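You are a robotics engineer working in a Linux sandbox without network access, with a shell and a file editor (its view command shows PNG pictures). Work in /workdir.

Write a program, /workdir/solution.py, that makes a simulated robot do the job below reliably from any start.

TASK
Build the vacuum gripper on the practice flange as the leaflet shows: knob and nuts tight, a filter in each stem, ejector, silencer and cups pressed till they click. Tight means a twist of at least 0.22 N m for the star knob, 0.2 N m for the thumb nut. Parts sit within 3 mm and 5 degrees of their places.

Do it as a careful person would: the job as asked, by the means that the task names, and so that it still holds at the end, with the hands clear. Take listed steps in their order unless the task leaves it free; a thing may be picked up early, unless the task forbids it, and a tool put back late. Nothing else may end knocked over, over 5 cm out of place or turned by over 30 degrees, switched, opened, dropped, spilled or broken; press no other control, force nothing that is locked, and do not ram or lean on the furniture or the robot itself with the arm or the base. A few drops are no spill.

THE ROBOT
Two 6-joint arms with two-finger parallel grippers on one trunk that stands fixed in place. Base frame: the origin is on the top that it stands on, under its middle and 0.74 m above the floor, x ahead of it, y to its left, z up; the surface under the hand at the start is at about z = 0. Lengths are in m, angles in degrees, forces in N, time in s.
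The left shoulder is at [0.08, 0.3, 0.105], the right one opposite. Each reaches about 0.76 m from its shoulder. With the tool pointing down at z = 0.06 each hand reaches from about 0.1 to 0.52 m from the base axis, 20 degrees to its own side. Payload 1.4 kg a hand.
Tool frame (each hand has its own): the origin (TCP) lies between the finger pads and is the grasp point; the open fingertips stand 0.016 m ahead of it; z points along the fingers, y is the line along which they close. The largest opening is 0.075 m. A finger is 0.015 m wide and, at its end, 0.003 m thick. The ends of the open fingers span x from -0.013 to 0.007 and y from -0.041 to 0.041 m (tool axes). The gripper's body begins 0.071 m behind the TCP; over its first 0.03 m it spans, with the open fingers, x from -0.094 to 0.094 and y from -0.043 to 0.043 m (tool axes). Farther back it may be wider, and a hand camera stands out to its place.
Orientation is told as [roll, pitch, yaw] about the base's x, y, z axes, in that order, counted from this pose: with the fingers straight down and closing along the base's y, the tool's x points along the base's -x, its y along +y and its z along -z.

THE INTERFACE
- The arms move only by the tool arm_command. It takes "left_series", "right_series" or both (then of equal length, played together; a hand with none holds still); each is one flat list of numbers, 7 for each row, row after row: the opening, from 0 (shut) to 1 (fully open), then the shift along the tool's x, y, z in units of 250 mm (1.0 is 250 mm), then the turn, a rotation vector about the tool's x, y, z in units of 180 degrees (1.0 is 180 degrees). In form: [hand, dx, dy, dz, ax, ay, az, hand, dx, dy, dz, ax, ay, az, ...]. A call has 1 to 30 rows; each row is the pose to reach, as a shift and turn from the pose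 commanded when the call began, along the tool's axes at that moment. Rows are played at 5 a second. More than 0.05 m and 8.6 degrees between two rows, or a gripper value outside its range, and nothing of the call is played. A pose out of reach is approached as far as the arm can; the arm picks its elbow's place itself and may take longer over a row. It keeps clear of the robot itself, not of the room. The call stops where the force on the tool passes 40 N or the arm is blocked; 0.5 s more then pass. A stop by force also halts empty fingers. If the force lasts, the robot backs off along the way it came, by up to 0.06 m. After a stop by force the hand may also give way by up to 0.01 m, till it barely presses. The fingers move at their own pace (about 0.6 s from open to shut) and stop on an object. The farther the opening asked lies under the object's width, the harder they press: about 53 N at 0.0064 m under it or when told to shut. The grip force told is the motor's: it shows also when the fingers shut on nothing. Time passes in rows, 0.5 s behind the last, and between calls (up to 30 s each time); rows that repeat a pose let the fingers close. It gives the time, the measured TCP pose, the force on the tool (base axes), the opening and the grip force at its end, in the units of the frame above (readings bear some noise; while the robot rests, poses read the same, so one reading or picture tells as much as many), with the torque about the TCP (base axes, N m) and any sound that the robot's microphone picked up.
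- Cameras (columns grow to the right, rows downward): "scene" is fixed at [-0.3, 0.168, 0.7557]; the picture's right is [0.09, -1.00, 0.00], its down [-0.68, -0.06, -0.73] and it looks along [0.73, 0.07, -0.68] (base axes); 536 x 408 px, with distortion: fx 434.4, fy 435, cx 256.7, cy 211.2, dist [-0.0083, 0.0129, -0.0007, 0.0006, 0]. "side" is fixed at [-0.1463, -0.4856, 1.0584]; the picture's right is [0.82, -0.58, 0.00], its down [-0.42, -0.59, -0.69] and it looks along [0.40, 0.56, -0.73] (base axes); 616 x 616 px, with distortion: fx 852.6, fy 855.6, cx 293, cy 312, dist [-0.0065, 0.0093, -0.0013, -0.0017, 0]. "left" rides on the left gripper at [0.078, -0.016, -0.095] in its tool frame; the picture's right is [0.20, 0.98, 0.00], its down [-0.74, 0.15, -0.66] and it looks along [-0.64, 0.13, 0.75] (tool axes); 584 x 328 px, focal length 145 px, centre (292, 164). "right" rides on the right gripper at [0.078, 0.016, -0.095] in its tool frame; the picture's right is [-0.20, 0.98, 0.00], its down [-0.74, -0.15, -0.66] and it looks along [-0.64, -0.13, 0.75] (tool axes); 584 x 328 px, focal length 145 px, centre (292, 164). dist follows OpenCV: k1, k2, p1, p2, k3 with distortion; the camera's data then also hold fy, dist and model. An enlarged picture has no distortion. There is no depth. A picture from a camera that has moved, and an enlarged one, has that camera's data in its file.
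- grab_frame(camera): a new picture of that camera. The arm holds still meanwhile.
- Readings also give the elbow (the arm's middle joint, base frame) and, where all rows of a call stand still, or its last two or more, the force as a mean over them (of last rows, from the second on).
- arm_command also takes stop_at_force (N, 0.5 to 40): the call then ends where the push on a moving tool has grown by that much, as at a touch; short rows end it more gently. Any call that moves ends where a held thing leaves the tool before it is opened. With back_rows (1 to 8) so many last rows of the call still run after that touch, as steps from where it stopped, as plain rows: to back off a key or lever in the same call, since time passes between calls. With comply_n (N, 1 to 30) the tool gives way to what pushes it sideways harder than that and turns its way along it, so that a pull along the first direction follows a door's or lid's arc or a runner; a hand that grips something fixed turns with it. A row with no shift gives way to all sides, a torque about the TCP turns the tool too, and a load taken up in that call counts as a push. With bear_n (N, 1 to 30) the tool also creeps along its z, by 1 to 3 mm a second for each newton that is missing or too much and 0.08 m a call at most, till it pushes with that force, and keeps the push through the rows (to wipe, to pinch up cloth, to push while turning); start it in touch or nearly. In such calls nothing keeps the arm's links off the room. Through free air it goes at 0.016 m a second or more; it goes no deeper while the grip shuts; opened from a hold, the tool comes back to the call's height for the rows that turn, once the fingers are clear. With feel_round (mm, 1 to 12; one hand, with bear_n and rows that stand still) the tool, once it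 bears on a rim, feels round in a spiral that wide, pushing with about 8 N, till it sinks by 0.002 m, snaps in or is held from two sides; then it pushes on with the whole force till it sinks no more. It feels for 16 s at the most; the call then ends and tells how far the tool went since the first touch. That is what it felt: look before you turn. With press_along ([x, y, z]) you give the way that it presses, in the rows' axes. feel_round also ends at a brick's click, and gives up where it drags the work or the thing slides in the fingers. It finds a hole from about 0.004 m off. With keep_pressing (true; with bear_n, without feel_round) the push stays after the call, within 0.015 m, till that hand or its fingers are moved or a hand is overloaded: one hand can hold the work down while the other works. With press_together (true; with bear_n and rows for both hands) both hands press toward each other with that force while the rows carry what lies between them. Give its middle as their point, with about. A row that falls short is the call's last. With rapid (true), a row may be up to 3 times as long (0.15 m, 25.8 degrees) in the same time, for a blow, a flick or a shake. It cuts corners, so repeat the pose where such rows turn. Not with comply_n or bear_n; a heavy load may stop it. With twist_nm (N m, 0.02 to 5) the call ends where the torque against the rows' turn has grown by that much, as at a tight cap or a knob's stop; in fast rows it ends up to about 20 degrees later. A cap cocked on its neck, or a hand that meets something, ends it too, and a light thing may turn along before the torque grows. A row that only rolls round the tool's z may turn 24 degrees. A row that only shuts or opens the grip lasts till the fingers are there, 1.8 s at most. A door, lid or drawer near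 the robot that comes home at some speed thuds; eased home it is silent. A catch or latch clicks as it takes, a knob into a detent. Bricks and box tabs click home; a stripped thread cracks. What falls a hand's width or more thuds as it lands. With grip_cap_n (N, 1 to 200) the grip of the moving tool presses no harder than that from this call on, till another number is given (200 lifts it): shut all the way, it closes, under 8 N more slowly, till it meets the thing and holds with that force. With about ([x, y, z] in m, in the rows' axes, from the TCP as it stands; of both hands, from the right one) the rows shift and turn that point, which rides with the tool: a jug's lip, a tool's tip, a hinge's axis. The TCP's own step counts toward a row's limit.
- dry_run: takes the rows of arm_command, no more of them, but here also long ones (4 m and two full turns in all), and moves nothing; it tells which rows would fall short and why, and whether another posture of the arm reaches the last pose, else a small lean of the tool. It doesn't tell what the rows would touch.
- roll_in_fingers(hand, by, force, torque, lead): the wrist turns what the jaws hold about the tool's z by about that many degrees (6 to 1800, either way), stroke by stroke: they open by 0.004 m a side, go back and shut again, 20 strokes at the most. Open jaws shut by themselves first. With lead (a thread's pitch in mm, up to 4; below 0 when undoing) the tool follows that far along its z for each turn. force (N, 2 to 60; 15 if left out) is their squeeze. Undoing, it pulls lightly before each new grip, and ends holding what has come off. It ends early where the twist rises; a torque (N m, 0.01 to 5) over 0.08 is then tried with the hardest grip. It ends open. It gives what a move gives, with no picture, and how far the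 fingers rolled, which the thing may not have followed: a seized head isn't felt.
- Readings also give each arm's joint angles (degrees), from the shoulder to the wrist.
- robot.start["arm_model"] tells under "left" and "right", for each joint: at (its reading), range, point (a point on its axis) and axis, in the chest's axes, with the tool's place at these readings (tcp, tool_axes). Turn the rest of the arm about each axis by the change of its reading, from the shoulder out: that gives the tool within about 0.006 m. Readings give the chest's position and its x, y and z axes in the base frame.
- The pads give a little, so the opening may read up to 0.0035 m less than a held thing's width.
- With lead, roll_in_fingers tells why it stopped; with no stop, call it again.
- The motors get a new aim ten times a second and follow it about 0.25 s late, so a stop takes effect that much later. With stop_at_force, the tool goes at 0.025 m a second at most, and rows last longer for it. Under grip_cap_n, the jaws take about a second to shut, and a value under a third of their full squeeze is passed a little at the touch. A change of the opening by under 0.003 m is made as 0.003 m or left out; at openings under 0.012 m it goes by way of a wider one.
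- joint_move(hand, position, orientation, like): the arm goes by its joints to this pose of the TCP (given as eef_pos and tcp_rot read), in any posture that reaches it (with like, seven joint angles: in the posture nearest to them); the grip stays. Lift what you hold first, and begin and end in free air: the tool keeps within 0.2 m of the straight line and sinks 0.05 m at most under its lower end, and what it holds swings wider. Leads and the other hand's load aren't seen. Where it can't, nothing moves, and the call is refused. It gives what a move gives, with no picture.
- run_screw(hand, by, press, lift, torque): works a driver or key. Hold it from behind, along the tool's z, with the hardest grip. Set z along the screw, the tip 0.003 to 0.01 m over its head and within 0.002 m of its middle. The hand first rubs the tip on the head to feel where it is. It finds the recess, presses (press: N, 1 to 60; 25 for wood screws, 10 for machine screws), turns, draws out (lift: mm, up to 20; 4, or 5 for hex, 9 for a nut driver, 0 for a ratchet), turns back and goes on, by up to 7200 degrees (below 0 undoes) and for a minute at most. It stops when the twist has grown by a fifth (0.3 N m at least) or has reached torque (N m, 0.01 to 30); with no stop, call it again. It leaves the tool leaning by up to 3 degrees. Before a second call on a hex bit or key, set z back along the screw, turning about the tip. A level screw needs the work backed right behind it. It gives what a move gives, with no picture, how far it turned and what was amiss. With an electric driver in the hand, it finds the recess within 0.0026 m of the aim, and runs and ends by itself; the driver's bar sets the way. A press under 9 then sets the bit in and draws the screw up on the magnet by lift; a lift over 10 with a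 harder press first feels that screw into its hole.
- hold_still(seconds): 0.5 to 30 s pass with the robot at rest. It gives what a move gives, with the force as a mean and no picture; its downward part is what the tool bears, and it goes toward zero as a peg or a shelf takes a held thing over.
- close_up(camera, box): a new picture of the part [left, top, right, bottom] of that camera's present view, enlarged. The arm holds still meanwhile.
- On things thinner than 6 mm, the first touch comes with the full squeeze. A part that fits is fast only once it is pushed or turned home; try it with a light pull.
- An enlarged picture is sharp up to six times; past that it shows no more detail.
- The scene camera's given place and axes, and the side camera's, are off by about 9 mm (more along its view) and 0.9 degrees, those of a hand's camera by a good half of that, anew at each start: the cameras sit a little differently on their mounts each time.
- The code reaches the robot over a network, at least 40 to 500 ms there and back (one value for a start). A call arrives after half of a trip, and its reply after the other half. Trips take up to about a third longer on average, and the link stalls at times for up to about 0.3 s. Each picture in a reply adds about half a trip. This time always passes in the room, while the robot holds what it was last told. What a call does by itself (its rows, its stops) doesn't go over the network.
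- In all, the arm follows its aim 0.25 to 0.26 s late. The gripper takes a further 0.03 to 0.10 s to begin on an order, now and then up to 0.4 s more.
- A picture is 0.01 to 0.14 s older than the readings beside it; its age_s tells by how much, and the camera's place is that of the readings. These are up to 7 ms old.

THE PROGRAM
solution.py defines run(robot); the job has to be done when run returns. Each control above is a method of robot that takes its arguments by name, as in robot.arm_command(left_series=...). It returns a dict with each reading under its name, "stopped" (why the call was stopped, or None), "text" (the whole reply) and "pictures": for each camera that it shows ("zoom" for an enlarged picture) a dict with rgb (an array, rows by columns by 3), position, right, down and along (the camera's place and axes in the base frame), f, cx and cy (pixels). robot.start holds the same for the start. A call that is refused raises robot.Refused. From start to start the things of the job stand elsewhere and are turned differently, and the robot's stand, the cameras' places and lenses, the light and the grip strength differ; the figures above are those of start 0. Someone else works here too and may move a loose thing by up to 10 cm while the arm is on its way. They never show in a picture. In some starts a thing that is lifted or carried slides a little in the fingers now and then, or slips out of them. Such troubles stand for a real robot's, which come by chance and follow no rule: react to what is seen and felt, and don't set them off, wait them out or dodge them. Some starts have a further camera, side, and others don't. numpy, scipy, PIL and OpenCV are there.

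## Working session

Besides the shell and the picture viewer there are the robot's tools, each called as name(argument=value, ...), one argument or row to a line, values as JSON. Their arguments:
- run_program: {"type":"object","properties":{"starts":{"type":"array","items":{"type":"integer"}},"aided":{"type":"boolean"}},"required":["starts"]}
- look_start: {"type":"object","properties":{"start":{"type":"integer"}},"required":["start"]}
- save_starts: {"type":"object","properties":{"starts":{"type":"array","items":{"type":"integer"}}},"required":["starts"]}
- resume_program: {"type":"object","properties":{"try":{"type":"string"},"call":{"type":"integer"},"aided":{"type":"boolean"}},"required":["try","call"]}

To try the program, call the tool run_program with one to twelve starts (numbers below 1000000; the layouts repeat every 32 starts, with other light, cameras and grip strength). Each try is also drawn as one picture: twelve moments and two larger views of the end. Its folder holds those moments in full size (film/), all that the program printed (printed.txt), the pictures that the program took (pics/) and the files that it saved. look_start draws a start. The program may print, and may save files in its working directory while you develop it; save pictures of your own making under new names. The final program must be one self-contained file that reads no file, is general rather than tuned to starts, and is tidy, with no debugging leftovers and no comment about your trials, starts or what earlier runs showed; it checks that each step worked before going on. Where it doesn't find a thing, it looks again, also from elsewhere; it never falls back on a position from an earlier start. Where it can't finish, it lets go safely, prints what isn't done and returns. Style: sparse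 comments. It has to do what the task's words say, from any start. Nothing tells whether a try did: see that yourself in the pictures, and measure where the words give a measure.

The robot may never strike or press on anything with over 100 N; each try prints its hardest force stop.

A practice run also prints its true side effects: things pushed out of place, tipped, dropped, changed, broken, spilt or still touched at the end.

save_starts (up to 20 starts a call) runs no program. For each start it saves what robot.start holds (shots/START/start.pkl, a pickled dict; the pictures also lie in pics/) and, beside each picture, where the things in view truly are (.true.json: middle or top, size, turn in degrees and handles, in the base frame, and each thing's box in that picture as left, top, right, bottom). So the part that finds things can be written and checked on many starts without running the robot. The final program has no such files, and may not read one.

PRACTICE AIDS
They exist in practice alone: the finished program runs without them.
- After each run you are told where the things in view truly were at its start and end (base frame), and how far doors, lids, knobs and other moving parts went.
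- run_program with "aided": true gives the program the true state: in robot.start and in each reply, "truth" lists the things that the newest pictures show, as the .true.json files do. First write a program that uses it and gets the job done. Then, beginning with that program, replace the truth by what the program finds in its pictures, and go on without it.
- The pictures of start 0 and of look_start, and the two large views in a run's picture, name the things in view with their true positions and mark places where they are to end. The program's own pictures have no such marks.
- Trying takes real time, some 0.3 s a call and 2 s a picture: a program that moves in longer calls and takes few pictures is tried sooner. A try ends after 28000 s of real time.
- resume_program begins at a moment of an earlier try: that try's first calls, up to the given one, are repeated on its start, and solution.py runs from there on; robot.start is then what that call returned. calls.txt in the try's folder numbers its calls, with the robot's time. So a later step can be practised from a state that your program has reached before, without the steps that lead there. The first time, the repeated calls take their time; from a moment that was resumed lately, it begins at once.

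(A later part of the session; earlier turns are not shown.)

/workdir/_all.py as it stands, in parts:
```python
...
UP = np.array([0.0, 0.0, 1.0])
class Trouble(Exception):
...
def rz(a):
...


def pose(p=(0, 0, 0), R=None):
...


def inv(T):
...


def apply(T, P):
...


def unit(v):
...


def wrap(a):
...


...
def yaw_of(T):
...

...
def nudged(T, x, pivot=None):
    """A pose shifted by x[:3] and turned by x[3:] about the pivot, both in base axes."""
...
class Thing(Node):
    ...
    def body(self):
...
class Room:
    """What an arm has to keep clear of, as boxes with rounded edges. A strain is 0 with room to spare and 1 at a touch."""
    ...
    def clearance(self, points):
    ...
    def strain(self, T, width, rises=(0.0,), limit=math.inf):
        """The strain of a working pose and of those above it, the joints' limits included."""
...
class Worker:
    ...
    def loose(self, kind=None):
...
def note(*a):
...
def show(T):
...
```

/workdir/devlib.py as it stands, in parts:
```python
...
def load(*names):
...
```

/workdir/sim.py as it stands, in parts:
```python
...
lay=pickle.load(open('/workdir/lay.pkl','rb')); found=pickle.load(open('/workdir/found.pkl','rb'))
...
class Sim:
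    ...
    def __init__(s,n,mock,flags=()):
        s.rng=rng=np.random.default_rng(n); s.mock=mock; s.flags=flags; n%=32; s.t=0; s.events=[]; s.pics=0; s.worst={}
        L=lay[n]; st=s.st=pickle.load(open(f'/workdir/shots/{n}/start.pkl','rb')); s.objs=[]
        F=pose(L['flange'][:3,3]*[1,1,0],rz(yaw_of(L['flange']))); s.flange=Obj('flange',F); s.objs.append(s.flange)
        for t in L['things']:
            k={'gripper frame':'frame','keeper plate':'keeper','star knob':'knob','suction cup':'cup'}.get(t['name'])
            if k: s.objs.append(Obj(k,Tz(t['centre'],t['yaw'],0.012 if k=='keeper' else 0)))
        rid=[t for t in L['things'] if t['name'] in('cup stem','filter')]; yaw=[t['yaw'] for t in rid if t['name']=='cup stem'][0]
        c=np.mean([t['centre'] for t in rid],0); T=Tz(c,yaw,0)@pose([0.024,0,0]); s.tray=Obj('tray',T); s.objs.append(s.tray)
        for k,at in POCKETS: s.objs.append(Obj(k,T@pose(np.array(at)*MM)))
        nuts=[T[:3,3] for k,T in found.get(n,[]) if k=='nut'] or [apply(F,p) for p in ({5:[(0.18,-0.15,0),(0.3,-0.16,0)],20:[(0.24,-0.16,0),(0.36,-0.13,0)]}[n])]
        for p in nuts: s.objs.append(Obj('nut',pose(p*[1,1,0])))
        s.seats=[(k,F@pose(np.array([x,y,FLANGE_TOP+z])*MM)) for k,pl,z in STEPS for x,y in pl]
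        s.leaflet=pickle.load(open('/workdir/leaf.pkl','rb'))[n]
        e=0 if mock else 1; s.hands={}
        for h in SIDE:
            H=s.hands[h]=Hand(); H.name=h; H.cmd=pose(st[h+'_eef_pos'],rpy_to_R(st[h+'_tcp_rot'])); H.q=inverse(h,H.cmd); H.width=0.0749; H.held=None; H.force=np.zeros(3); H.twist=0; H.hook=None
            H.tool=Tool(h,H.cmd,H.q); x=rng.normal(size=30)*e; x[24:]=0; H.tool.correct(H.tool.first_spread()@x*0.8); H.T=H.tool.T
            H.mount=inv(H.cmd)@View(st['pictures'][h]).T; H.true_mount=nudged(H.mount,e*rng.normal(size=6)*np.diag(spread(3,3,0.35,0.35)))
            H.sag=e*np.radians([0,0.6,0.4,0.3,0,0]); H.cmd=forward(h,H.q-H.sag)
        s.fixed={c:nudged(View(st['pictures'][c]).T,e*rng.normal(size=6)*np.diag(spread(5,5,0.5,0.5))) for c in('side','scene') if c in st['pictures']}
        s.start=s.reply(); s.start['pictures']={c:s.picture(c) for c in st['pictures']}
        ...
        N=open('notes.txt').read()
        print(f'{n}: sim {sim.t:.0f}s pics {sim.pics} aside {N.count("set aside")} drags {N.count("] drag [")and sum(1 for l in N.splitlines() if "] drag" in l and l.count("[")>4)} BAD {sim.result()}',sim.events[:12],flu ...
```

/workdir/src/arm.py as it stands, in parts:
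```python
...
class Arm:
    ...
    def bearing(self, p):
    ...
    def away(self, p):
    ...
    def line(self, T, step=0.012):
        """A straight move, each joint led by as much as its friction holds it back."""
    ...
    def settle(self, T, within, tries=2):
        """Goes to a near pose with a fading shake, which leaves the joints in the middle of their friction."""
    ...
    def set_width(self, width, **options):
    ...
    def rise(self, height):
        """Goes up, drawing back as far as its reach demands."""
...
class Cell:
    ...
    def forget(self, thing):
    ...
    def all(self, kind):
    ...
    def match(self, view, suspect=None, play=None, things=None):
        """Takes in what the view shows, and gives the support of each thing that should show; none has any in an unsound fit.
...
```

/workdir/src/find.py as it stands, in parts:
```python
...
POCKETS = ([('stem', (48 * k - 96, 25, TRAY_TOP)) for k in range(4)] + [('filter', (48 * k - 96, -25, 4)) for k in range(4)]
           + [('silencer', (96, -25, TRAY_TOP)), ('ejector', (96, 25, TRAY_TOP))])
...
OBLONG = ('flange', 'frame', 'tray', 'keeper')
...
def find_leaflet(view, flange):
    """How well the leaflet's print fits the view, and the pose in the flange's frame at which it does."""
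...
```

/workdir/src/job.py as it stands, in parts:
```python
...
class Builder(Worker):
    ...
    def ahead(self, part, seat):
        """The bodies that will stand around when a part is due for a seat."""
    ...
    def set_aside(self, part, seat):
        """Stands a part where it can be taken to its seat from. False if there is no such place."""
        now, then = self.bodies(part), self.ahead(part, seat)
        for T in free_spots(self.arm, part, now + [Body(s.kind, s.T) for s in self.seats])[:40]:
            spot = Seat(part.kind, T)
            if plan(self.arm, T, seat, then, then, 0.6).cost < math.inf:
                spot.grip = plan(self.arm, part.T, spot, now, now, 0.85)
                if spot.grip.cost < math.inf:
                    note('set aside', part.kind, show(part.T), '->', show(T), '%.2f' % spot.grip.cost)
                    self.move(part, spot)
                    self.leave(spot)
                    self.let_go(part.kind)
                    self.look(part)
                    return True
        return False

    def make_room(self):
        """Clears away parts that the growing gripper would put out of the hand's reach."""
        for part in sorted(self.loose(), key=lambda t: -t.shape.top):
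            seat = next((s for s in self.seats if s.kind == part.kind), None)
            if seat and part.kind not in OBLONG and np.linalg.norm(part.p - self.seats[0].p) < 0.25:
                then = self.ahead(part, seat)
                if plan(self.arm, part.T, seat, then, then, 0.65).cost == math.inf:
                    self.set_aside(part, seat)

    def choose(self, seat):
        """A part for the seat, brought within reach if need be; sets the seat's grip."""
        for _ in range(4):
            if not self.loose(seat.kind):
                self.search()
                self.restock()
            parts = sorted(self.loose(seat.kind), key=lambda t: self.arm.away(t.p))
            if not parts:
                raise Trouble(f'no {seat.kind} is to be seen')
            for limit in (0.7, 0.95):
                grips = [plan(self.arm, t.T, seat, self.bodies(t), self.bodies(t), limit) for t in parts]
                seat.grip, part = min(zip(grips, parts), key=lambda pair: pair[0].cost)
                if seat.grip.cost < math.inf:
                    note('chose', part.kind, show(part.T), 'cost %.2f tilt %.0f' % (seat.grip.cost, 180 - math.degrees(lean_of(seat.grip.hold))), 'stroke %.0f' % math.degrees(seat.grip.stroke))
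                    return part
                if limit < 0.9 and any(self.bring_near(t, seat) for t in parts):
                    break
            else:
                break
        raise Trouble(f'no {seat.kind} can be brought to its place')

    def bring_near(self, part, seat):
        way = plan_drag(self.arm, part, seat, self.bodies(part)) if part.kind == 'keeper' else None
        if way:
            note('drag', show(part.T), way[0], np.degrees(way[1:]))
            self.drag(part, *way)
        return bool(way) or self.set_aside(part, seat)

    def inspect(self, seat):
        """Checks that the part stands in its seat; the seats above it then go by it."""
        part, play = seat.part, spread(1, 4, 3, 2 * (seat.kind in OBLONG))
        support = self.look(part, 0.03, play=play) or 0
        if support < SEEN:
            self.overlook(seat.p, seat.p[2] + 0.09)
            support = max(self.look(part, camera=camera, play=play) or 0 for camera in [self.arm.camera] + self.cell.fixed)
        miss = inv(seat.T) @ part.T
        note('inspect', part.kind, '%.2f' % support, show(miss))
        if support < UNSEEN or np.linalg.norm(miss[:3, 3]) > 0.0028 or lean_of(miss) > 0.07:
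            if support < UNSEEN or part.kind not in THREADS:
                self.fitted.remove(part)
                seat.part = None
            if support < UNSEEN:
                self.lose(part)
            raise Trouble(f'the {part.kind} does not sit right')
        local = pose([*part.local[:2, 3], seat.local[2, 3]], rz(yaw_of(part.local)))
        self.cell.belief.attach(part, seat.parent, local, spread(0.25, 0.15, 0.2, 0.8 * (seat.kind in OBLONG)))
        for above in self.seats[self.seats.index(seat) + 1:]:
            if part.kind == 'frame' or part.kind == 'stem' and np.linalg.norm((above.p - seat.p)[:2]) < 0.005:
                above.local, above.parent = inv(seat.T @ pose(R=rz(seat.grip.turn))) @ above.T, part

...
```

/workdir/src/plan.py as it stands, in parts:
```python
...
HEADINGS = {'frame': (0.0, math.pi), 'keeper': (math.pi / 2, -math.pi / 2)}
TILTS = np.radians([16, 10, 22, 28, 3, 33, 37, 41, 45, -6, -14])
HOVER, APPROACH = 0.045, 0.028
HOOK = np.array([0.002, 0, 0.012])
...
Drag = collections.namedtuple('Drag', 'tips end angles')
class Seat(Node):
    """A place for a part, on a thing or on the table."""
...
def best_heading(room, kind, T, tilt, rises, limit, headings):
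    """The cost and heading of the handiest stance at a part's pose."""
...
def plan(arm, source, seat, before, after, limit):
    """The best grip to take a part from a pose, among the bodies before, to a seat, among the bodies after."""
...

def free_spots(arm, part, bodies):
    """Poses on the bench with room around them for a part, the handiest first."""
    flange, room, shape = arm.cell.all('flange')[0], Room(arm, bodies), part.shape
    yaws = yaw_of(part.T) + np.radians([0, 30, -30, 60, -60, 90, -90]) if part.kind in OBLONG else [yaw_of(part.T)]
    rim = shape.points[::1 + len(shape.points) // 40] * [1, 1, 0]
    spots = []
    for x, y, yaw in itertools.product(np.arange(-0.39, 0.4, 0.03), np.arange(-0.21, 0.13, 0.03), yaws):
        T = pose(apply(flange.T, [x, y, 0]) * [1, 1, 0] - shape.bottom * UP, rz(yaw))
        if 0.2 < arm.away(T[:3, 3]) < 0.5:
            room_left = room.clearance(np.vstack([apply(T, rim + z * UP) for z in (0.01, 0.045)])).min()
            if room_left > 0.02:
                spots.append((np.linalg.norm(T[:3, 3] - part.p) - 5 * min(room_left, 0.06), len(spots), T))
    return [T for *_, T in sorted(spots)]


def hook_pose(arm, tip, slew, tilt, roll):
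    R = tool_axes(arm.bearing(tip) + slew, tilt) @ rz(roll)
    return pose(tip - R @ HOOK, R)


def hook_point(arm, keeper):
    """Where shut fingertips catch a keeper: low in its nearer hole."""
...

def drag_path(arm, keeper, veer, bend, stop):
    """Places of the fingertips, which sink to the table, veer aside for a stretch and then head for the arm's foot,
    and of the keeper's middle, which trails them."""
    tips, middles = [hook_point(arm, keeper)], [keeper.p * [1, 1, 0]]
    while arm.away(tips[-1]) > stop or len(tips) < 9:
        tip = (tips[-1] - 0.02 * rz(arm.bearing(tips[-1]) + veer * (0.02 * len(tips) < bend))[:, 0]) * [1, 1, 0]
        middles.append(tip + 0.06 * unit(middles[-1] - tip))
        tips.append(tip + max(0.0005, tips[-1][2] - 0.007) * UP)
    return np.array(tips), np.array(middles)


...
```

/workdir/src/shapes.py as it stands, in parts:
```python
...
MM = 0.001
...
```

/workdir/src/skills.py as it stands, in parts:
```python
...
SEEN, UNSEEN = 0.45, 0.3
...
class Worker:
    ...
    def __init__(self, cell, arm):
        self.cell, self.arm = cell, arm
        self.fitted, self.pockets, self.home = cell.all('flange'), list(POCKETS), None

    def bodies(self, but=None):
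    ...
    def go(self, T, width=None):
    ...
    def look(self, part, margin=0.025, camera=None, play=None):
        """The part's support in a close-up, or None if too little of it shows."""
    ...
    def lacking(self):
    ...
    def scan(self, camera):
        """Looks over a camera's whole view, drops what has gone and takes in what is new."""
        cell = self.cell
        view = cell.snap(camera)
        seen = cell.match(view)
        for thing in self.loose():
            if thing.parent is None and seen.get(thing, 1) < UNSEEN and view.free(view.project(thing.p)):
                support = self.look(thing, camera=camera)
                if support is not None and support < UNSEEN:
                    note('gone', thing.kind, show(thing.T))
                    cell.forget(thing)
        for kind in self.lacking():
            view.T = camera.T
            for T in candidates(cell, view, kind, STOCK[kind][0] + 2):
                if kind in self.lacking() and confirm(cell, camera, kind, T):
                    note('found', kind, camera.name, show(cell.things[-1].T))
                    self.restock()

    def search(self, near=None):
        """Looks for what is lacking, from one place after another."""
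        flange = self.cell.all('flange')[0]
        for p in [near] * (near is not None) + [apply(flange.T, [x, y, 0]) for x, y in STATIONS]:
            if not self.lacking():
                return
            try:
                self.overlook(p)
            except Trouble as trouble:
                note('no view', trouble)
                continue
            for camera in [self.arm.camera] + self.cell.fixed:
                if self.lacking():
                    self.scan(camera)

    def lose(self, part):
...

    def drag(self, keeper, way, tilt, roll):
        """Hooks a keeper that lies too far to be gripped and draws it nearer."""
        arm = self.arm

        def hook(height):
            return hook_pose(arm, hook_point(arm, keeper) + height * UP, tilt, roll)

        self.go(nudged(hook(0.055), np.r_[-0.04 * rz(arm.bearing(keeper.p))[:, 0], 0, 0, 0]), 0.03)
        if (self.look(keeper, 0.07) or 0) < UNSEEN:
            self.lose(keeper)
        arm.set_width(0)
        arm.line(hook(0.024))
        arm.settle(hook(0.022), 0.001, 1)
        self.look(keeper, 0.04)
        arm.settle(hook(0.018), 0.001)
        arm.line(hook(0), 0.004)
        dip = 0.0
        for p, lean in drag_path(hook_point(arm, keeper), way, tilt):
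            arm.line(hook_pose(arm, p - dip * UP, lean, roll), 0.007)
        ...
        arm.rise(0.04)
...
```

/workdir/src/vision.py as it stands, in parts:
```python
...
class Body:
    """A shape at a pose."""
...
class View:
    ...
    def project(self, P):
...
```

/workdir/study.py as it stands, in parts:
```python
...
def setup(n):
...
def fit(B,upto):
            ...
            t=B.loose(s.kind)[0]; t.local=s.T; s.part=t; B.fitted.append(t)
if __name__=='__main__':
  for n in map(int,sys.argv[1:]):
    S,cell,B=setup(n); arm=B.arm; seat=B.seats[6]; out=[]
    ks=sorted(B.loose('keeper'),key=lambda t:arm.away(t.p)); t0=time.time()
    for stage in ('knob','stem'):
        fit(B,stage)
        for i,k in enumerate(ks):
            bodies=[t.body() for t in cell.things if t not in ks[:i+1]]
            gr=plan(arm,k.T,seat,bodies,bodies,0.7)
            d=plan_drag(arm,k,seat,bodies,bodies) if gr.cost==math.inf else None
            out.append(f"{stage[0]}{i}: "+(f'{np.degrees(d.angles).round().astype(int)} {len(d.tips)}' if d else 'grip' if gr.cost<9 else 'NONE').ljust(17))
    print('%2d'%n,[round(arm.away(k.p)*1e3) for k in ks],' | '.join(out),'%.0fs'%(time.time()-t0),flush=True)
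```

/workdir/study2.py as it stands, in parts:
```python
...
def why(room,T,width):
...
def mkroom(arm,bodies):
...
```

```bash
cd /workdir; python3 - <<'E'
s=open('src/plan.py').read()
i=s.index('def drag_path')
s=s[:i]+'''def drag_path(arm, keeper, veer, bend):
    """Places of the fingertips, which sink to the table, veer aside for some steps and then head for the arm's foot,
    and poses of the keeper, which trails them."""
    tips, poses = [hook_point(arm, keeper)], [pose(keeper.p * [1, 1, 0])]
    for step in range(16):
        tip = (tips[-1] - 0.02 * rz(arm.bearing(tips[-1]) + veer * (step < bend))[:, 0]) * [1, 1, 0]
        x, y, _ = trail = unit(poses[-1][:3, 3] - tip)
        poses.append(pose(tip + 0.06 * trail, rz(math.atan2(x, -y))))
        tips.append(tip + max(0.0005, tips[-1][2] - 0.007) * UP)
    return tips, poses


def eased(arm, start, tip, slew, tilt, roll):
    """The hand straightens up as it comes nearer."""
    return hook_pose(arm, tip, slew, max(0.35, tilt - 1.9 * (arm.away(start) - arm.away(tip))), roll)


def hook_angles(room, start):
    """Slews, tilts and rolls at which the hand can hook a point, the handiest first."""
    found = []
    for slew, roll in itertools.product(np.radians([0, -12, 12, -24, 24]), np.radians([-60, 60, -40, 40, -78, 78])):
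        strains = [(room.strain(hook_pose(room.arm, start, slew, tilt, roll), 0, (0, 0.024), 1), tilt) for tilt in np.radians(np.arange(28, 67, 1.5))]
        cost, tilt = min((2 * strain + tilt if strain < 1 else math.inf, tilt) for strain, tilt in strains)
        if cost < math.inf:
            found.append((cost + 0.5 * abs(slew) + 0.3 * abs(abs(roll) - 1.05), slew, tilt, roll))
    return [angles for _, *angles in sorted(found)]


def plan_drag(arm, keeper, bodies, limit):
    """The path and the hand's angles by which a far keeper can be drawn to where the hand can take it."""
    start, room = hook_point(arm, keeper), Room(arm, bodies)
    outward, ways = unit((start - keeper.p) * [1, 1, 0]), []
    for veer, bend in [(0, 0)] + list(itertools.product(np.radians([-12, 12, -24, 24, -36, 36, -48, 48, -60]), (4, 9))):
        tips, poses = drag_path(arm, keeper, veer, bend)
        if (tips[1] - start) @ outward < 0.002:
            continue
        swept = np.array([apply(T, [[0, y, 0.005] for y in (-0.055, 0, 0.06)]) for T in poses])
        margins = np.minimum.accumulate(room.clearance(swept[4:].reshape(-1, 3)).reshape(-1, 3).min(1))
        for n in range(6, len(tips), 2):
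            if margins[n - 4] > 0.027:
                there = Room(arm, bodies + [Body('keeper', poses[n])])
                taking = min(best_heading(there, 'keeper', poses[n], tilt, (0, HOVER), limit, HEADINGS['keeper'])[0] + tilt for tilt in TILTS[[0, 3, 5, 6, 7]])
                ways.append((taking + 0.3 * abs(veer) + 0.03 * n - 10 * min(margins[n - 4], 0.05), len(ways), tips[:n + 1], poses[n]))
    choices = hook_angles(room, start)
    for cost, _, tips, end in sorted(ways):
        for angles in choices if cost < math.inf else ():
            if all(room.strain(eased(arm, start, tip, *angles), 0) < limit for tip in tips[:1:-2]):
                return Drag(tips, end, angles)
    return None
'''
open('src/plan.py','w').write(s)
s=open('study.py').read()
i=s.index("if __name__")
s=s[:i]+'''if __name__=='__main__':
  for n in map(int,sys.argv[1:]):
    S,cell,B=setup(n); arm=B.arm; seat=B.seats[6]; out=[]
    ks=sorted(B.loose('keeper'),key=lambda t:arm.away(t.p)); t0=time.time()
    for stage in ('0','knob'):
        if stage!='0': fit(B,stage)
        for i,k in enumerate(ks):
            bodies=[t.body() for t in cell.things if t not in ks[:i+1]]
            there=Room(arm,bodies+[k.body()])
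            gr=min((best_heading(there,'keeper',k.T,t,(0,HOVER),0.85,HEADINGS['keeper'])[0],round(math.degrees(t))) for t in TILTS)
            d=None
            if gr[0]==math.inf:
                for lim in (0.6,0.9):
                    d=d or plan_drag(arm,k,bodies,lim); 
                    if d: break
            out.append(f"{stage[0]}{i}: "+(f'{np.degrees(d.angles).round().astype(int)} {len(d.tips)} {lim}' if d else 'grip %.2f %d'%gr if gr[0]<9 else 'NONE').ljust(21))
    print('%2d'%n,[round(arm.away(k.p)*1e3) for k in ks],' | '.join(out),'%.0fs'%(time.time()-t0),flush=True)
'''
open('study.py','w').write(s)
E
export OMP_NUM_THREADS=1; (python3 study.py $(seq 0 15) > /tmp/a.txt 2>&1 &) ; python3 study.py $(seq 16 31) > /tmp/b.txt 2>&1; sleep 5; echo; cat /tmp/a.txt /tmp/b.txt | cut -c1-300
```

```text
 0 [707, 748] 00: [  0  48 -60] 13 0.6  | 01: [  0  58 -60] 11 0.6  | k0: [  0  44 -78] 13 0.6  | k1: [ 12  54 -78] 11 0.6  2s
 1 [613, 677] 00: [  0  30 -60] 7 0.6   | 01: [  0  44 -60] 7 0.6   | k0: NONE                  | k1: [-12  40  78] 9 0.9   4s
 2 [630, 678] 00: [  0  31 -60] 9 0.6   | 01: [  0  42 -60] 7 0.6   | k0: [  0  28 -78] 11 0.9  | k1: [ 0 38 78] 9 0.9      5s
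 3 [378, 437] 00: grip 0.11 -6          | 01: grip 0.12 3           | k0: grip 0.11 -6          | k1: grip 0.12 3           0s
 4 [580, 628] 00: grip 0.08 41          | 01: [  0  31 -60] 7 0.6   | k0: [-12  28 -60] 7 0.6   | k1: [ 0 28 78] 9 0.6      2s
 5 [355, 415] 00: grip 0.11 -6          | 01: grip 0.12 3           | k0: grip 0.11 -6          | k1: grip 0.12 3           0s
 6 [477, 508] 00: grip 0.05 16          | 01: grip 0.06 22          | k0: grip 0.05 16          | k1: grip 0.06 22          0s
 7 [689, 751] 00: [  0  48 -60] 9 0.6   | 01: [-24  60  78] 11 0.6  | k0: [ 12  49 -40] 11 0.9  | k1: NONE                  2s
 8 [649, 696] 00: [  0  34 -60] 7 0.6   | 01: [ 0 46 60] 11 0.6     | k0: [  0  31 -78] 13 0.6  | k1: [  0  43 -78] 7 0.6   3s
 9 [706, 743] 00: [  0  46 -60] 7 0.6   | 01: [  0  56 -60] 11 0.6  | k0: [  0  43 -78] 15 0.6  | k1: [ 12  50 -78] 11 0.6  2s
10 [610, 659] 00: [  0  28 -60] 7 0.6   | 01: [  0  37 -60] 7 0.6   | k0: [-12  30 -60] 17 0.6  | k1: [-12  32  78] 9 0.6   3s
11 [558, 589] 00: grip 0.05 33          | 01: grip 0.06 41          | k0: [-12  28 -60] 13 0.6  | k1: grip 0.66 45          1s
12 [613, 662] 00: [  0  28 -60] 7 0.6   | 01: [  0  38 -60] 7 0.6   | k0: [  0  28 -60] 17 0.6  | k1: [ 0 36 78] 11 0.9     4s
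13 [683, 704] 00: [  0  40 -60] 7 0.6   | 01: [  0  44 -60] 9 0.6   | k0: [-24  46 -78] 11 0.6  | k1: [  0  42 -78] 15 0.6  3s
14 [715, 769] 00: [  0  50 -60] 9 0.6   | 01: NONE                  | k0: [ 12  52 -40] 11 0.6  | k1: NONE                  2s
15 [684, 742] 00: [  0  44 -60] 7 0.6   | 01: [  0  56 -78] 11 0.6  | k0: [  0  42 -78] 7 0.6   | k1: NONE                  2s
16 [706, 752] 00: [  0  48 -60] 9 0.6   | 01: [-12  56  78] 11 0.6  | k0: [  0  44 -78] 15 0.6  | k1: NONE                  2s
17 [641, 650] 00: grip 0.37 45          | 01: [  0  32 -60] 7 0.6   | k0: grip 0.37 45          | k1: [  0  30 -78] 15 0.6  2s
18 [698, 748] 00: [  0  46 -60] 9 0.6   | 01: [ 12  58 -60] 11 0.6  | k0: [  0  43 -78] 15 0.6  | k1: [  0  56 -78] 11 0.9  2s
19 [604, 638] 00: grip 0.05 41          | 01: [  0  31 -60] 7 0.6   | k0: [-24  28 -78] 17 0.6  | k1: [ 0 28 78] 9 0.6      2s
20 [611, 674] 00: [  0  30 -60] 9 0.6   | 01: [  0  44 -60] 9 0.6   | k0: NONE                  | k1: [ 24  46 -40] 11 0.9  4s
21 [580, 631] 00: grip 0.26 41          | 01: [ 0 32 60] 7 0.6      | k0: NONE                  | k1: NONE                  3s
22 [718, 760] 00: [  0  50 -60] 9 0.6   | 01: [-12  56  78] 11 0.6  | k0: [  0  48 -78] 9 0.6   | k1: [ 12  55 -78] 11 0.6  2s
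23 [648, 699] 00: [  0  34 -60] 7 0.6   | 01: [ 0 44 78] 9 0.6      | k0: NONE                  | k1: [ 24  49 -40] 9 0.9   3s
24 [665, 723] 00: [  0  40 -60] 7 0.6   | 01: [ 0 52 78] 11 0.6     | k0: NONE                  | k1: [ 24  55 -40] 11 0.9  3s
25 [663, 729] 00: [  0  42 -60] 7 0.6   | 01: [  0  60 -60] 11 0.6  | k0: [ 0 38 78] 11 0.9     | k1: NONE                  3s
26 [643, 707] 00: [  0  37 -60] 9 0.6   | 01: [  0  54 -60] 9 0.6   | k0: NONE                  | k1: [ 24  54 -40] 11 0.9  4s
27 [722, 774] 00: [  0  54 -40] 9 0.6   | 01: NONE                  | k0: NONE                  | k1: NONE                  1s
28 [656, 693] 00: [  0  36 -60] 7 0.6   | 01: [  0  43 -60] 9 0.6   | k0: [  0  32 -78] 11 0.6  | k1: [-12  44 -78] 13 0.6  3s
29 [605, 669] 00: [  0  31 -40] 11 0.6  | 01: [  0  43 -60] 7 0.6   | k0: NONE                  | k1: [ 24  46 -40] 11 0.6  3s
30 [730, 759] 00: [  0  52 -60] 9 0.6   | 01: [ 12  58 -60] 9 0.6   | k0: [  0  49 -78] 15 0.6  | k1: [  0  56 -78] 15 0.9  2s
31 [641, 647] 00: grip 0.31 45          | 01: [ 0 31 60] 9 0.6      | k0: grip 0.31 45          | k1: [  0  28 -78] 13 0.6  2s
```

```bash
cd /workdir; cat > study3.py <<'E'
from study2 import *
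for n in map(int,sys.argv[1:]):
    S,cell,B=setup(n); arm=B.arm; seat=B.seats[6]
    ks=sorted(B.loose('keeper'),key=lambda t:arm.away(t.p)); keeper=ks[1]
    now=[t.body() for t in cell.things if t not in ks]
    room=mkroom(arm,now); start=hook_point(arm,keeper)
    for back,up in ((0,0),(0.006,0.003)):
      p=start-back*rz(arm.bearing(start))[:,0]+up*UP
      print(n,'%.3f'%arm.away(p),apply(inv(S.flange.T),p))
      for slew in (-12,0,12):
        for roll in (-90,-78,-60,-40,40,60,78,90):
            r=[(t,why(room,hook_pose(arm,p,*np.radians([slew,t,roll])),0)) for t in range(54,73,2)]
            r=[f'{t}:{w}' for t,w in r if w not in('far','limit')][:4]
            if r and (slew==0 or any('ok' in x for x in r)): print('  ',slew,roll,*r)
E
python3 study3.py 14 27
```

```text
14 0.742 [-0.24  0.25  0.01]
   0 -90 60:cam-leaflet 62:cam-leaflet 64:cam-leaflet 66:cam-leaflet
   0 -78 62:cam-leaflet 64:cam-leaflet 66:cam-leaflet 68:cam-leaflet
   0 -60 64:cam-leaflet 66:cam-leaflet 68:cam-leaflet 70:cam-leaflet
   0 -40 66:cam-table 68:cam-table 70:cam-table 72:cam-table
   0 40 66:fin-leaflet 68:cam-table 70:cam-table 72:cam-table
   0 60 64:fin-leaflet 66:fin-leaflet 68:fin-leaflet 70:fin-leaflet
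   0 78 62:fin-leaflet 64:fin-leaflet 66:fin-leaflet 68:fin-leaflet
   0 90 60:fin-leaflet 62:fin-leaflet 64:fin-leaflet 66:fin-leaflet
14 0.736 [-0.24  0.25  0.01]
   -12 -90 64:ok 66:ok 68:palm-table 70:palm-table
   -12 -78 66:ok 68:palm-table 70:palm-table 72:palm-table
   -12 -60 68:ok 70:ok 72:palm-table
   0 -90 58:cam-leaflet 60:cam-leaflet 62:cam-leaflet 64:cam-leaflet
   0 -78 60:cam-leaflet 62:cam-leaflet 64:cam-leaflet 66:cam-leaflet
   0 -60 62:cam-leaflet 64:cam-leaflet 66:cam-leaflet 68:cam-leaflet
   0 -40 64:cam-table 66:cam-table 68:cam-table 70:cam-table
   0 40 64:fin-leaflet 66:cam-table 68:cam-table 70:cam-table
   0 60 62:fin-leaflet 64:fin-leaflet 66:fin-leaflet 68:fin-leaflet
   0 78 60:fin-leaflet 62:fin-leaflet 64:fin-leaflet 66:fin-leaflet
   0 90 58:fin-leaflet 60:fin-leaflet 62:fin-leaflet 64:fin-leaflet
27 0.746 [-0.2   0.25  0.01]
   0 -90 62:cam-leaflet 64:cam-leaflet 66:cam-leaflet 68:cam-leaflet
   0 -78 64:cam-leaflet 66:cam-leaflet 68:cam-leaflet 70:cam-leaflet
   0 -60 66:cam-leaflet 68:cam-leaflet 70:cam-leaflet 72:cam-leaflet
   0 -40 68:cam-leaflet 70:cam-leaflet 72:cam-leaflet
   0 40 68:fin-leaflet 70:fin-leaflet 72:fin-leaflet
   0 60 66:fin-leaflet 68:fin-leaflet 70:fin-leaflet 72:fin-leaflet
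   0 78 64:fin-leaflet 66:fin-leaflet 68:fin-leaflet 70:fin-leaflet
   0 90 62:fin-leaflet 64:fin-leaflet 66:fin-leaflet 68:fin-leaflet
27 0.740 [-0.2   0.24  0.01]
   0 -90 60:cam-leaflet 62:cam-leaflet 64:cam-leaflet 66:cam-leaflet
   0 -78 62:cam-leaflet 64:cam-leaflet 66:cam-leaflet 68:cam-leaflet
   0 -60 64:cam-leaflet 66:cam-leaflet 68:cam-leaflet 70:cam-leaflet
   0 -40 66:cam-leaflet 68:cam-leaflet 70:cam-leaflet 72:cam-leaflet
   0 40 66:fin-leaflet 68:fin-leaflet 70:fin-leaflet 72:fin-leaflet
   0 60 64:fin-leaflet 66:fin-leaflet 68:fin-leaflet 70:fin-leaflet
   0 78 62:fin-leaflet 64:fin-leaflet 66:fin-leaflet 68:fin-leaflet
   0 90 60:fin-leaflet 62:fin-leaflet 64:fin-leaflet 66:fin-leaflet
```

```bash
cd /workdir; cat > leaf.py <<'E'
from sim import *
ims=[]
for a in sys.argv[1:]:
    n,c=a.split(':'); n=int(n)
    L=lay[n]; st=pickle.load(open(f'/workdir/shots/{n}/start.pkl','rb')); F=pose(L['flange'][:3,3]*[1,1,0],rz(yaw_of(L['flange'])))
    v=View(st['pictures'][c]); v.T=L['cams'][c]
    x,y=np.meshgrid(np.arange(-700,700,2),np.arange(450,-550,-2)); P=apply(F,np.dstack([x,y,0*x])*MM)
    im=cv2.remap(v.rgb,v.project(P).astype(np.float32),None,cv2.INTER_CUBIC)[:,:,::-1].copy()
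    for yy in (0,-200,-300,-400): cv2.line(im,(0,(450-yy)//2),(700,(450-yy)//2),(255,0,255),1)
    for xx in (0,-400): cv2.line(im,((xx+700)//2,0),((xx+700)//2,500),(255,0,255),1)
    cv2.putText(im,f'{n} {c}',(5,20),0,0.7,(0,0,255),2); ims.append(im)
while len(ims)%3: ims.append(ims[0]*0)
cv2.imwrite('/workdir/v/a.png',np.vstack([np.hstack(ims[i:i+3]) for i in range(0,len(ims),3)]))
E
rm -f v/*.png; python3 leaf.py 1:scene 14:scene 21:scene 3:side 6:scene 27:side
```

```text
(no output)
```

View /workdir/v/a.png

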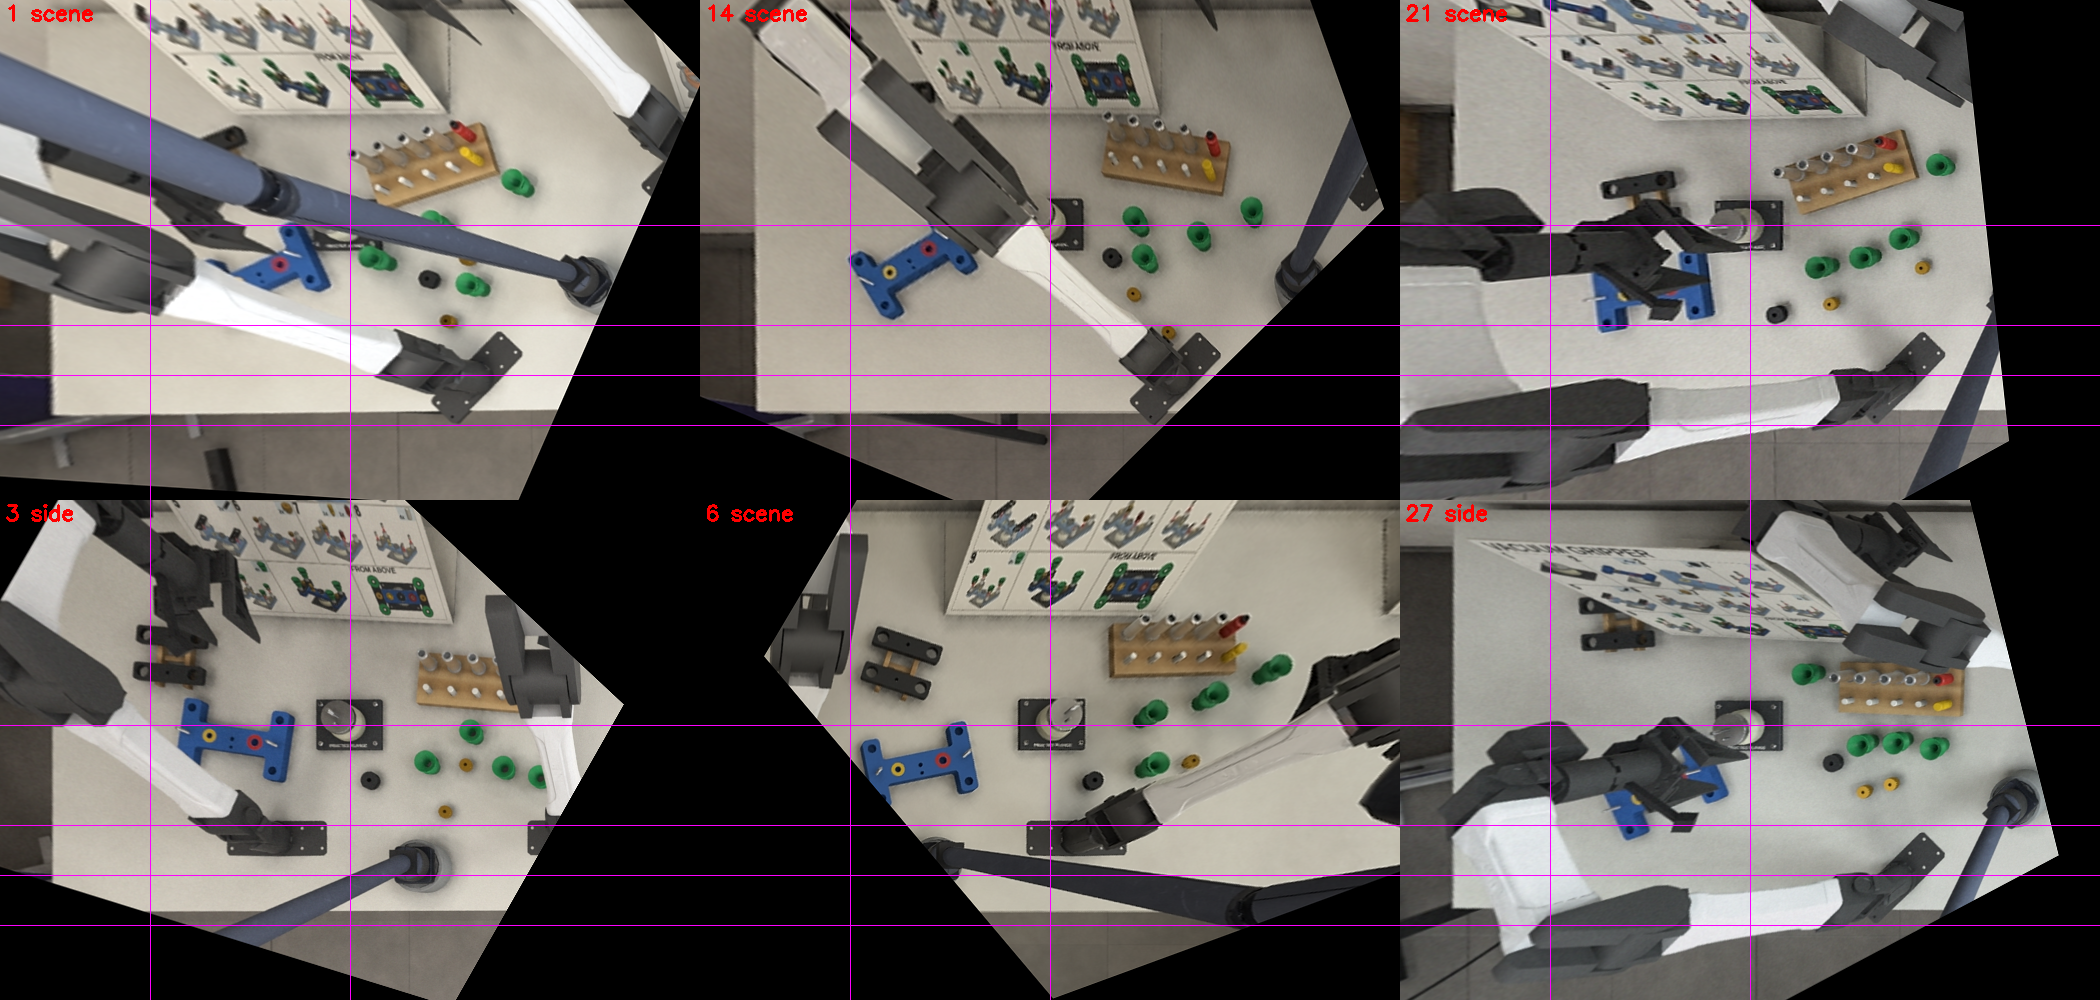

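```bash
cd /workdir; python3 - <<'E'
s=open('src/plan.py').read()
s=s.replace("max(0.35, tilt - 1.9 * (arm.away(start) - arm.away(tip)))","max(0.4, tilt - 2.8 * (arm.away(start) - arm.away(tip)))")
i=s.index('def free_spots'); j=s.index('def hook_pose')
s=s[:i]+'''def free_spots(arm, part, bodies):
    """Poses on the bench with room around them for a part, the handiest first."""
    flange, room, shape = arm.cell.all('flange')[0], Room(arm, bodies), part.shape
    rim = shape.points[::1 + len(shape.points) // 40] * [1, 1, 0]
    turns, spots = np.radians([0, 25, -25] if part.kind in OBLONG else [0]), []
    for x, y, turn in itertools.product(np.arange(-0.39, 0.4, 0.03), np.arange(-0.3, 0.13, 0.03), turns):
        p = apply(flange.T, [x, y, 0]) * [1, 1, 0] - shape.bottom * UP
        if 0.22 < arm.away(p) < 0.44:
            T = pose(p, rz(min((arm.bearing(p) + turn - h for h in HEADINGS.get(part.kind, [0])), key=lambda a: abs(wrap(a - yaw_of(part.T))))))
            room_left = room.clearance(np.vstack([apply(T, rim + z * UP) for z in (0.01, 0.045)])).min()
            if room_left > 0.02 and apply(inv(flange.T) @ T, rim)[:, 1].min() > -0.33:
                spots.append((0.5 * np.linalg.norm(p - part.p) + 0.1 * abs(turn) - 5 * min(room_left, 0.06), len(spots), T))
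    return [T for *_, T in sorted(spots)]


'''+s[j:]
s=s.replace("""def plan_drag(arm, keeper, bodies, limit):""","""def plan_drag(arm, keeper, bodies):""")
s=s.replace("""(0, HOVER), limit, HEADINGS['keeper'])[0] + tilt""","""(0, HOVER), 0.6, HEADINGS['keeper'])[0] + tilt""")
s=s.replace("""    for cost, _, tips, end in sorted(ways):
        for angles in choices if cost < math.inf else ():
            if all(room.strain(eased(arm, start, tip, *angles), 0) < limit for tip in tips[:1:-2]):
                return Drag(tips, end, angles)
    return None""","""    for limit, (cost, _, tips, end), angles in itertools.product((0.6, 0.9), sorted(ways), choices):
        if cost < math.inf and all(room.strain(eased(arm, start, tip, *angles), 0) < limit for tip in tips[:1:-2]):
            return Drag(tips, end, angles)
    return None""")
open('src/plan.py','w').write(s)

s=open('src/skills.py').read()
i=s.index('    def drag(')
s=s[:i]+'''    def drag(self, keeper, way):
        """Hooks a keeper that lies too far to be gripped and draws it nearer."""
        arm = self.arm

        def hook(height):
            return hook_pose(arm, hook_point(arm, keeper) + height * UP, *way.angles)

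        self.go(nudged(hook(0.05), np.r_[-0.03 * rz(arm.bearing(keeper.p))[:, 0], 0, 0, 0]), 0.03)
        if (self.look(keeper, 0.07) or 0) < UNSEEN and (self.look(keeper, 0.03) or 0) < UNSEEN:
            self.lose(keeper)
        way = plan_drag(arm, keeper, self.bodies(keeper))
        if not way:
            raise Trouble('the keeper cannot be hooked')
        arm.set_width(0)
        arm.line(hook(0.024))
        arm.settle(hook(0.022), 0.001, 1)
        self.look(keeper, 0.04)
        arm.settle(hook(0.018), 0.001)
        arm.line(hook(0), 0.004)
        dip, shift = 0.0, (hook_point(arm, keeper) - way.tips[0]) * [1, 1, 0]
        for tip in way.tips[1:]:
            arm.line(nudged(eased(arm, way.tips[0], tip, *way.angles), np.r_[shift - dip * UP, 0, 0, 0]), 0.007)
            dip = np.clip(dip + 0.6 * (apply(arm.T, HOOK)[2] - tip[2]), 0, 0.006)
            note('  drawn', tip * 1e3, apply(arm.T, HOOK) * 1e3, arm.force)
        arm.line(nudged(arm.T, np.r_[-0.012 * arm.T[:3, 2] + 0.004 * UP, 0, 0, 0]), 0.004)
        arm.rise(0.04)
        self.cell.forget(keeper)
        self.search(way.end[:3, 3])
'''
s=s.replace("""        self.fitted, self.pockets, self.home = cell.all('flange'), list(POCKETS), None
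""","""        self.fitted, self.pockets, self.home, self.leaflet_fit = cell.all('flange'), list(POCKETS), None, 0.33
""")
s=s.replace("""        seen = cell.match(view)
        for thing in self.loose():""","""        seen = cell.match(view)
        if self.leaflet_fit < 0.6:
            fit, T = find_leaflet(view, self.fitted[0])
            note('leaflet', camera.name, '%.2f' % fit, T is not None and show(T))
            if fit > self.leaflet_fit:
                self.leaflet_fit, cell.leaflets = fit, [T]
        for thing in self.loose():""")
s=s.replace("""            for camera in [self.arm.camera] + self.cell.fixed:
                if self.lacking():
                    self.scan(camera)""","""            for camera in [self.arm.camera] + self.cell.fixed:
                if self.lacking() or len(self.cell.leaflets) > 1:
                    self.scan(camera)""")
open('src/skills.py','w').write(s)

s=open('src/job.py').read()
i=s.index('    def make_room'); j=s.index('    def choose')
s=s[:i]+'''    def out_of_reach(self, part):
        """Whether a part could not be taken from where it stands once it is due."""
        seat = next(s for s in self.seats if s.kind == part.kind and not s.part)
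        then = self.ahead(part, seat)
        return plan(self.arm, part.T, seat, then, then, 0.65).cost == math.inf

    def make_room(self):
        """Fetches the parts that lie too far, or that the growing gripper would put out of the hand's reach."""
        for kind in ('keeper', 'cup', 'knob', 'nut', 'keeper'):
            seat = next(s for s in self.seats if s.kind == kind)
            for _ in range(8):
                parts = sorted(self.loose(kind), key=lambda t: self.arm.away(t.p))
                if not any(self.out_of_reach(t) and self.bring_near(t, seat) for t in parts):
                    break

'''+s[j:]
i=s.index('    def bring_near'); j=s.index('    def inspect')
s=s[:i]+'''    def bring_near(self, part, seat):
        if self.set_aside(part, seat):
            return True
        way = plan_drag(self.arm, part, self.bodies(part)) if part.kind == 'keeper' else None
        if way:
            note('drag', show(part.T), '->', show(way.end), np.degrees(way.angles))
            self.drag(part, way)
        return bool(way)

'''+s[j:]
s=s.replace("""        now, then = self.bodies(part), self.ahead(part, seat)
        for T in free_spots(self.arm, part, now + [Body(s.kind, s.T) for s in self.seats])[:40]:
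            spot = Seat(part.kind, T)
            if plan(self.arm, T, seat, then, then, 0.6).cost < math.inf:
                spot.grip = plan(self.arm, part.T, spot, now, now, 0.85)
                if spot.grip.cost < math.inf:
""","""        now, then = self.bodies(part), self.ahead(part, seat)
        spots = free_spots(self.arm, part, now + [Body(s.kind, s.T) for s in self.seats])[:40]
        for limit, T in itertools.product((0.6, 0.85), spots):
            spot = Seat(part.kind, T)
            if takeable(self.arm, part.kind, part.T, now, limit) < math.inf and plan(self.arm, T, seat, then, then, 0.6).cost < math.inf:
                spot.grip = plan(self.arm, part.T, spot, now, now, limit)
                if spot.grip.cost < math.inf:
""")
open('src/job.py','w').write(s)
E
grep -n "def set_aside" -A18 src/job.py; grep -n "def plan(" -A28 src/plan.py
```

```text
68:    def set_aside(self, part, seat):
69-        """Stands a part where it can be taken to its seat from. False if there is no such place."""
70-        now, then = self.bodies(part), self.ahead(part, seat)
71-        spots = free_spots(self.arm, part, now + [Body(s.kind, s.T) for s in self.seats])[:40]
72-        for limit, T in itertools.product((0.6, 0.85), spots):
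73-            spot = Seat(part.kind, T)
74-            if takeable(self.arm, part.kind, part.T, now, limit) < math.inf and plan(self.arm, T, seat, then, then, 0.6).cost < math.inf:
75-                spot.grip = plan(self.arm, part.T, spot, now, now, limit)
76-                if spot.grip.cost < math.inf:
77-                    note('set aside', part.kind, show(part.T), '->', show(T), '%.2f' % spot.grip.cost)
78-                    self.move(part, spot)
79-                    self.leave(spot)
80-                    self.let_go(part.kind)
81-                    self.look(part)
82-                    return True
83-        return False
84-
85-    def out_of_reach(self, part):
86-        """Whether a part could not be taken from where it stands once it is due."""
67:def plan(arm, source, seat, before, after, limit):
68-    """The best grip to take a part from a pose, among the bodies before, to a seat, among the bodies after."""
69-    kind, best = seat.kind, NO_GRIP
70-    part, goal = Body(kind, source), Body(kind, seat.T)
71-    lift = np.vstack([apply(raised(source, rise), part.shape.points) for rise in (0.02, 0.035, 0.05, 0.07)])
72-    if Room(arm, before).clearance(lift).min() < 0.003:
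73-        return best
74-    here, there = Room(arm, before + [part]), Room(arm, after + [goal])
75-    rises = (0, seat.entry, seat.entry + APPROACH)
76-    for tilt in TILTS:
77-        for headings in [[h] for h in HEADINGS[kind]] if kind == 'frame' else [HEADINGS.get(kind)]:
78-            cost = 0.5 * abs(tilt - TILTS[0])
79-            if cost < best.cost:
80-                taking, heading = best_heading(here, kind, source, tilt, (0, HOVER / 2, HOVER), limit, headings)
81-                cost += taking
82-            if cost >= best.cost:
83-                continue
84-            if seat.final and kind in THREADS:
85-                giving, last, stroke = best_stroke(there, kind, seat.T, tilt, rises, limit)
86-            else:
87-                giving, last, stroke = *best_heading(there, kind, seat.T, tilt, rises, limit, headings), 0
88-            if cost + giving < best.cost:
89-                best = Grip(cost + giving, stance(kind, heading, tilt), last - heading, stroke)
90-    return best
91-
92-
93-def free_spots(arm, part, bodies):
94-    """Poses on the bench with room around them for a part, the handiest first."""
95-    flange, room, shape = arm.cell.all('flange')[0], Room(arm, bodies), part.shape
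```

```bash
cd /workdir; python3 - <<'E'
s=open('src/plan.py').read()
s=s.replace('''def plan(arm, source''','''def taking_cost(arm, kind, T, bodies, limit, tilts=TILTS):
    room = Room(arm, bodies + [Body(kind, T)])
    return min(best_heading(room, kind, T, tilt, (0, HOVER), limit, HEADINGS.get(kind))[0] + abs(tilt) for tilt in tilts)


def plan(arm, source''')
s=s.replace('''                there = Room(arm, bodies + [Body('keeper', poses[n])])
                taking = min(best_heading(there, 'keeper', poses[n], tilt, (0, HOVER), 0.6, HEADINGS['keeper'])[0] + tilt for tilt in TILTS[[0, 3, 5, 6, 7]])
''','''                taking = taking_cost(arm, 'keeper', poses[n], bodies, 0.6, np.radians([16, 28, 33, 37, 41]))
''')
open('src/plan.py','w').write(s)
s=open('src/job.py').read()
s=s.replace("""        spots = free_spots(self.arm, part, now + [Body(s.kind, s.T) for s in self.seats])[:40]
        for limit, T in itertools.product((0.6, 0.85), spots):
            spot = Seat(part.kind, T)
            if takeable(self.arm, part.kind, part.T, now, limit) < math.inf and plan(self.arm, T, seat, then, then, 0.6).cost < math.inf:
""","""        limits = [limit for limit in (0.6, 0.85) if taking_cost(self.arm, part.kind, part.T, now, limit) < math.inf]
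        spots = limits and free_spots(self.arm, part, now + [Body(s.kind, s.T) for s in self.seats])[:30]
        for limit, T in itertools.product(limits, spots):
            spot = Seat(part.kind, T)
            if plan(self.arm, T, seat, then, then, 0.6).cost < math.inf:
""")
open('src/job.py','w').write(s)
s=open('sim.py').read()
s=s.replace("""drags {N.count("] drag [")and sum(1 for l in N.splitlines() if "] drag" in l and l.count("[")>4)}""","""drags {N.count("] drag [")} troubles {N.count("TROUBLE")}""")
open('sim.py','w').write(s)
E
cat > all.sh <<'E'
#!/bin/bash
# all.sh "flags" layouts...
export OMP_NUM_THREADS=1; cd /workdir; f=$1; shift; a=(); b=(); i=0
for n in "$@"; do if ((i++%2)); then b+=($n); else a+=($n); fi; done
python3 sim.py $f ${a[@]} > /tmp/a.txt 2>&1 & python3 sim.py $f ${b[@]} > /tmp/b.txt 2>&1; wait
cat /tmp/a.txt /tmp/b.txt | grep -v "^---\|^calls\|is built" | uniq -c | cut -c5-420
E
chmod +x all.sh; ./all.sh mock $(seq 0 11)
```

```text
  1 0: sim 1227s pics 166 aside 3 drags 2 troubles 0 BAD [] ['[447] touch finger nut -0.5  None', '[453] touch finger nut -0.5  None', '[457] touch finger nut -0.5  None', '[461] touch finger nut -0.5  None', '[465] touch finger nut -0.5  None', '[471] touch finger nut -0.5  None', '[477] touch finger nut -0.5  None', '[481] touch finger nut -0.5  None']
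  6 filter: no filter can be brought to its place
  1 Giving up: the filter could not be fitted. Not fitted: filter, cup, cup, cup, cup.
  1 2: sim 1044s pics 132 aside 2 drags 2 troubles 6 BAD ['filter', 'cup', 'cup', 'cup', 'cup'] []
  1 4: sim 1184s pics 163 aside 3 drags 1 troubles 0 BAD [] []
  1 6: sim 1108s pics 150 aside 1 drags 0 troubles 0 BAD [] []
  1 8: sim 1239s pics 171 aside 4 drags 2 troubles 0 BAD [] []
  1 10: sim 1190s pics 162 aside 2 drags 2 troubles 0 BAD [] []
  6 filter: no filter can be brought to its place
  1 Giving up: the filter could not be fitted. Not fitted: filter, cup, cup, cup, cup.
  1 1: sim 1098s pics 141 aside 4 drags 2 troubles 6 BAD ['filter', 'cup', 'cup', 'cup', 'cup'] []
  1 3: sim 1053s pics 141 aside 0 drags 0 troubles 0 BAD [] ['[320] touch finger nut -0.4  None', '[389] touch finger stem -3.9 held silencer']
  6 nut: no nut can be brought to its place
  1 Giving up: the nut could not be fitted. Not fitted: nut, silencer, ejector, filter, filter, filter, filter, cup, cup, cup, cup.
  1 5: sim 596s pics 73 aside 0 drags 0 troubles 6 BAD ['nut', 'silencer', 'ejector', 'filter', 'filter', 'filter', 'filter', 'cup', 'cup', 'cup', 'cup'] []
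  1 7: sim 1235s pics 166 aside 3 drags 2 troubles 0 BAD [] []
  1 9: sim 1238s pics 171 aside 4 drags 2 troubles 0 BAD [] []
  1 11: sim 1157s pics 161 aside 3 drags 0 troubles 0 BAD [] ['[252] touch body keeper 3.5  None']
```

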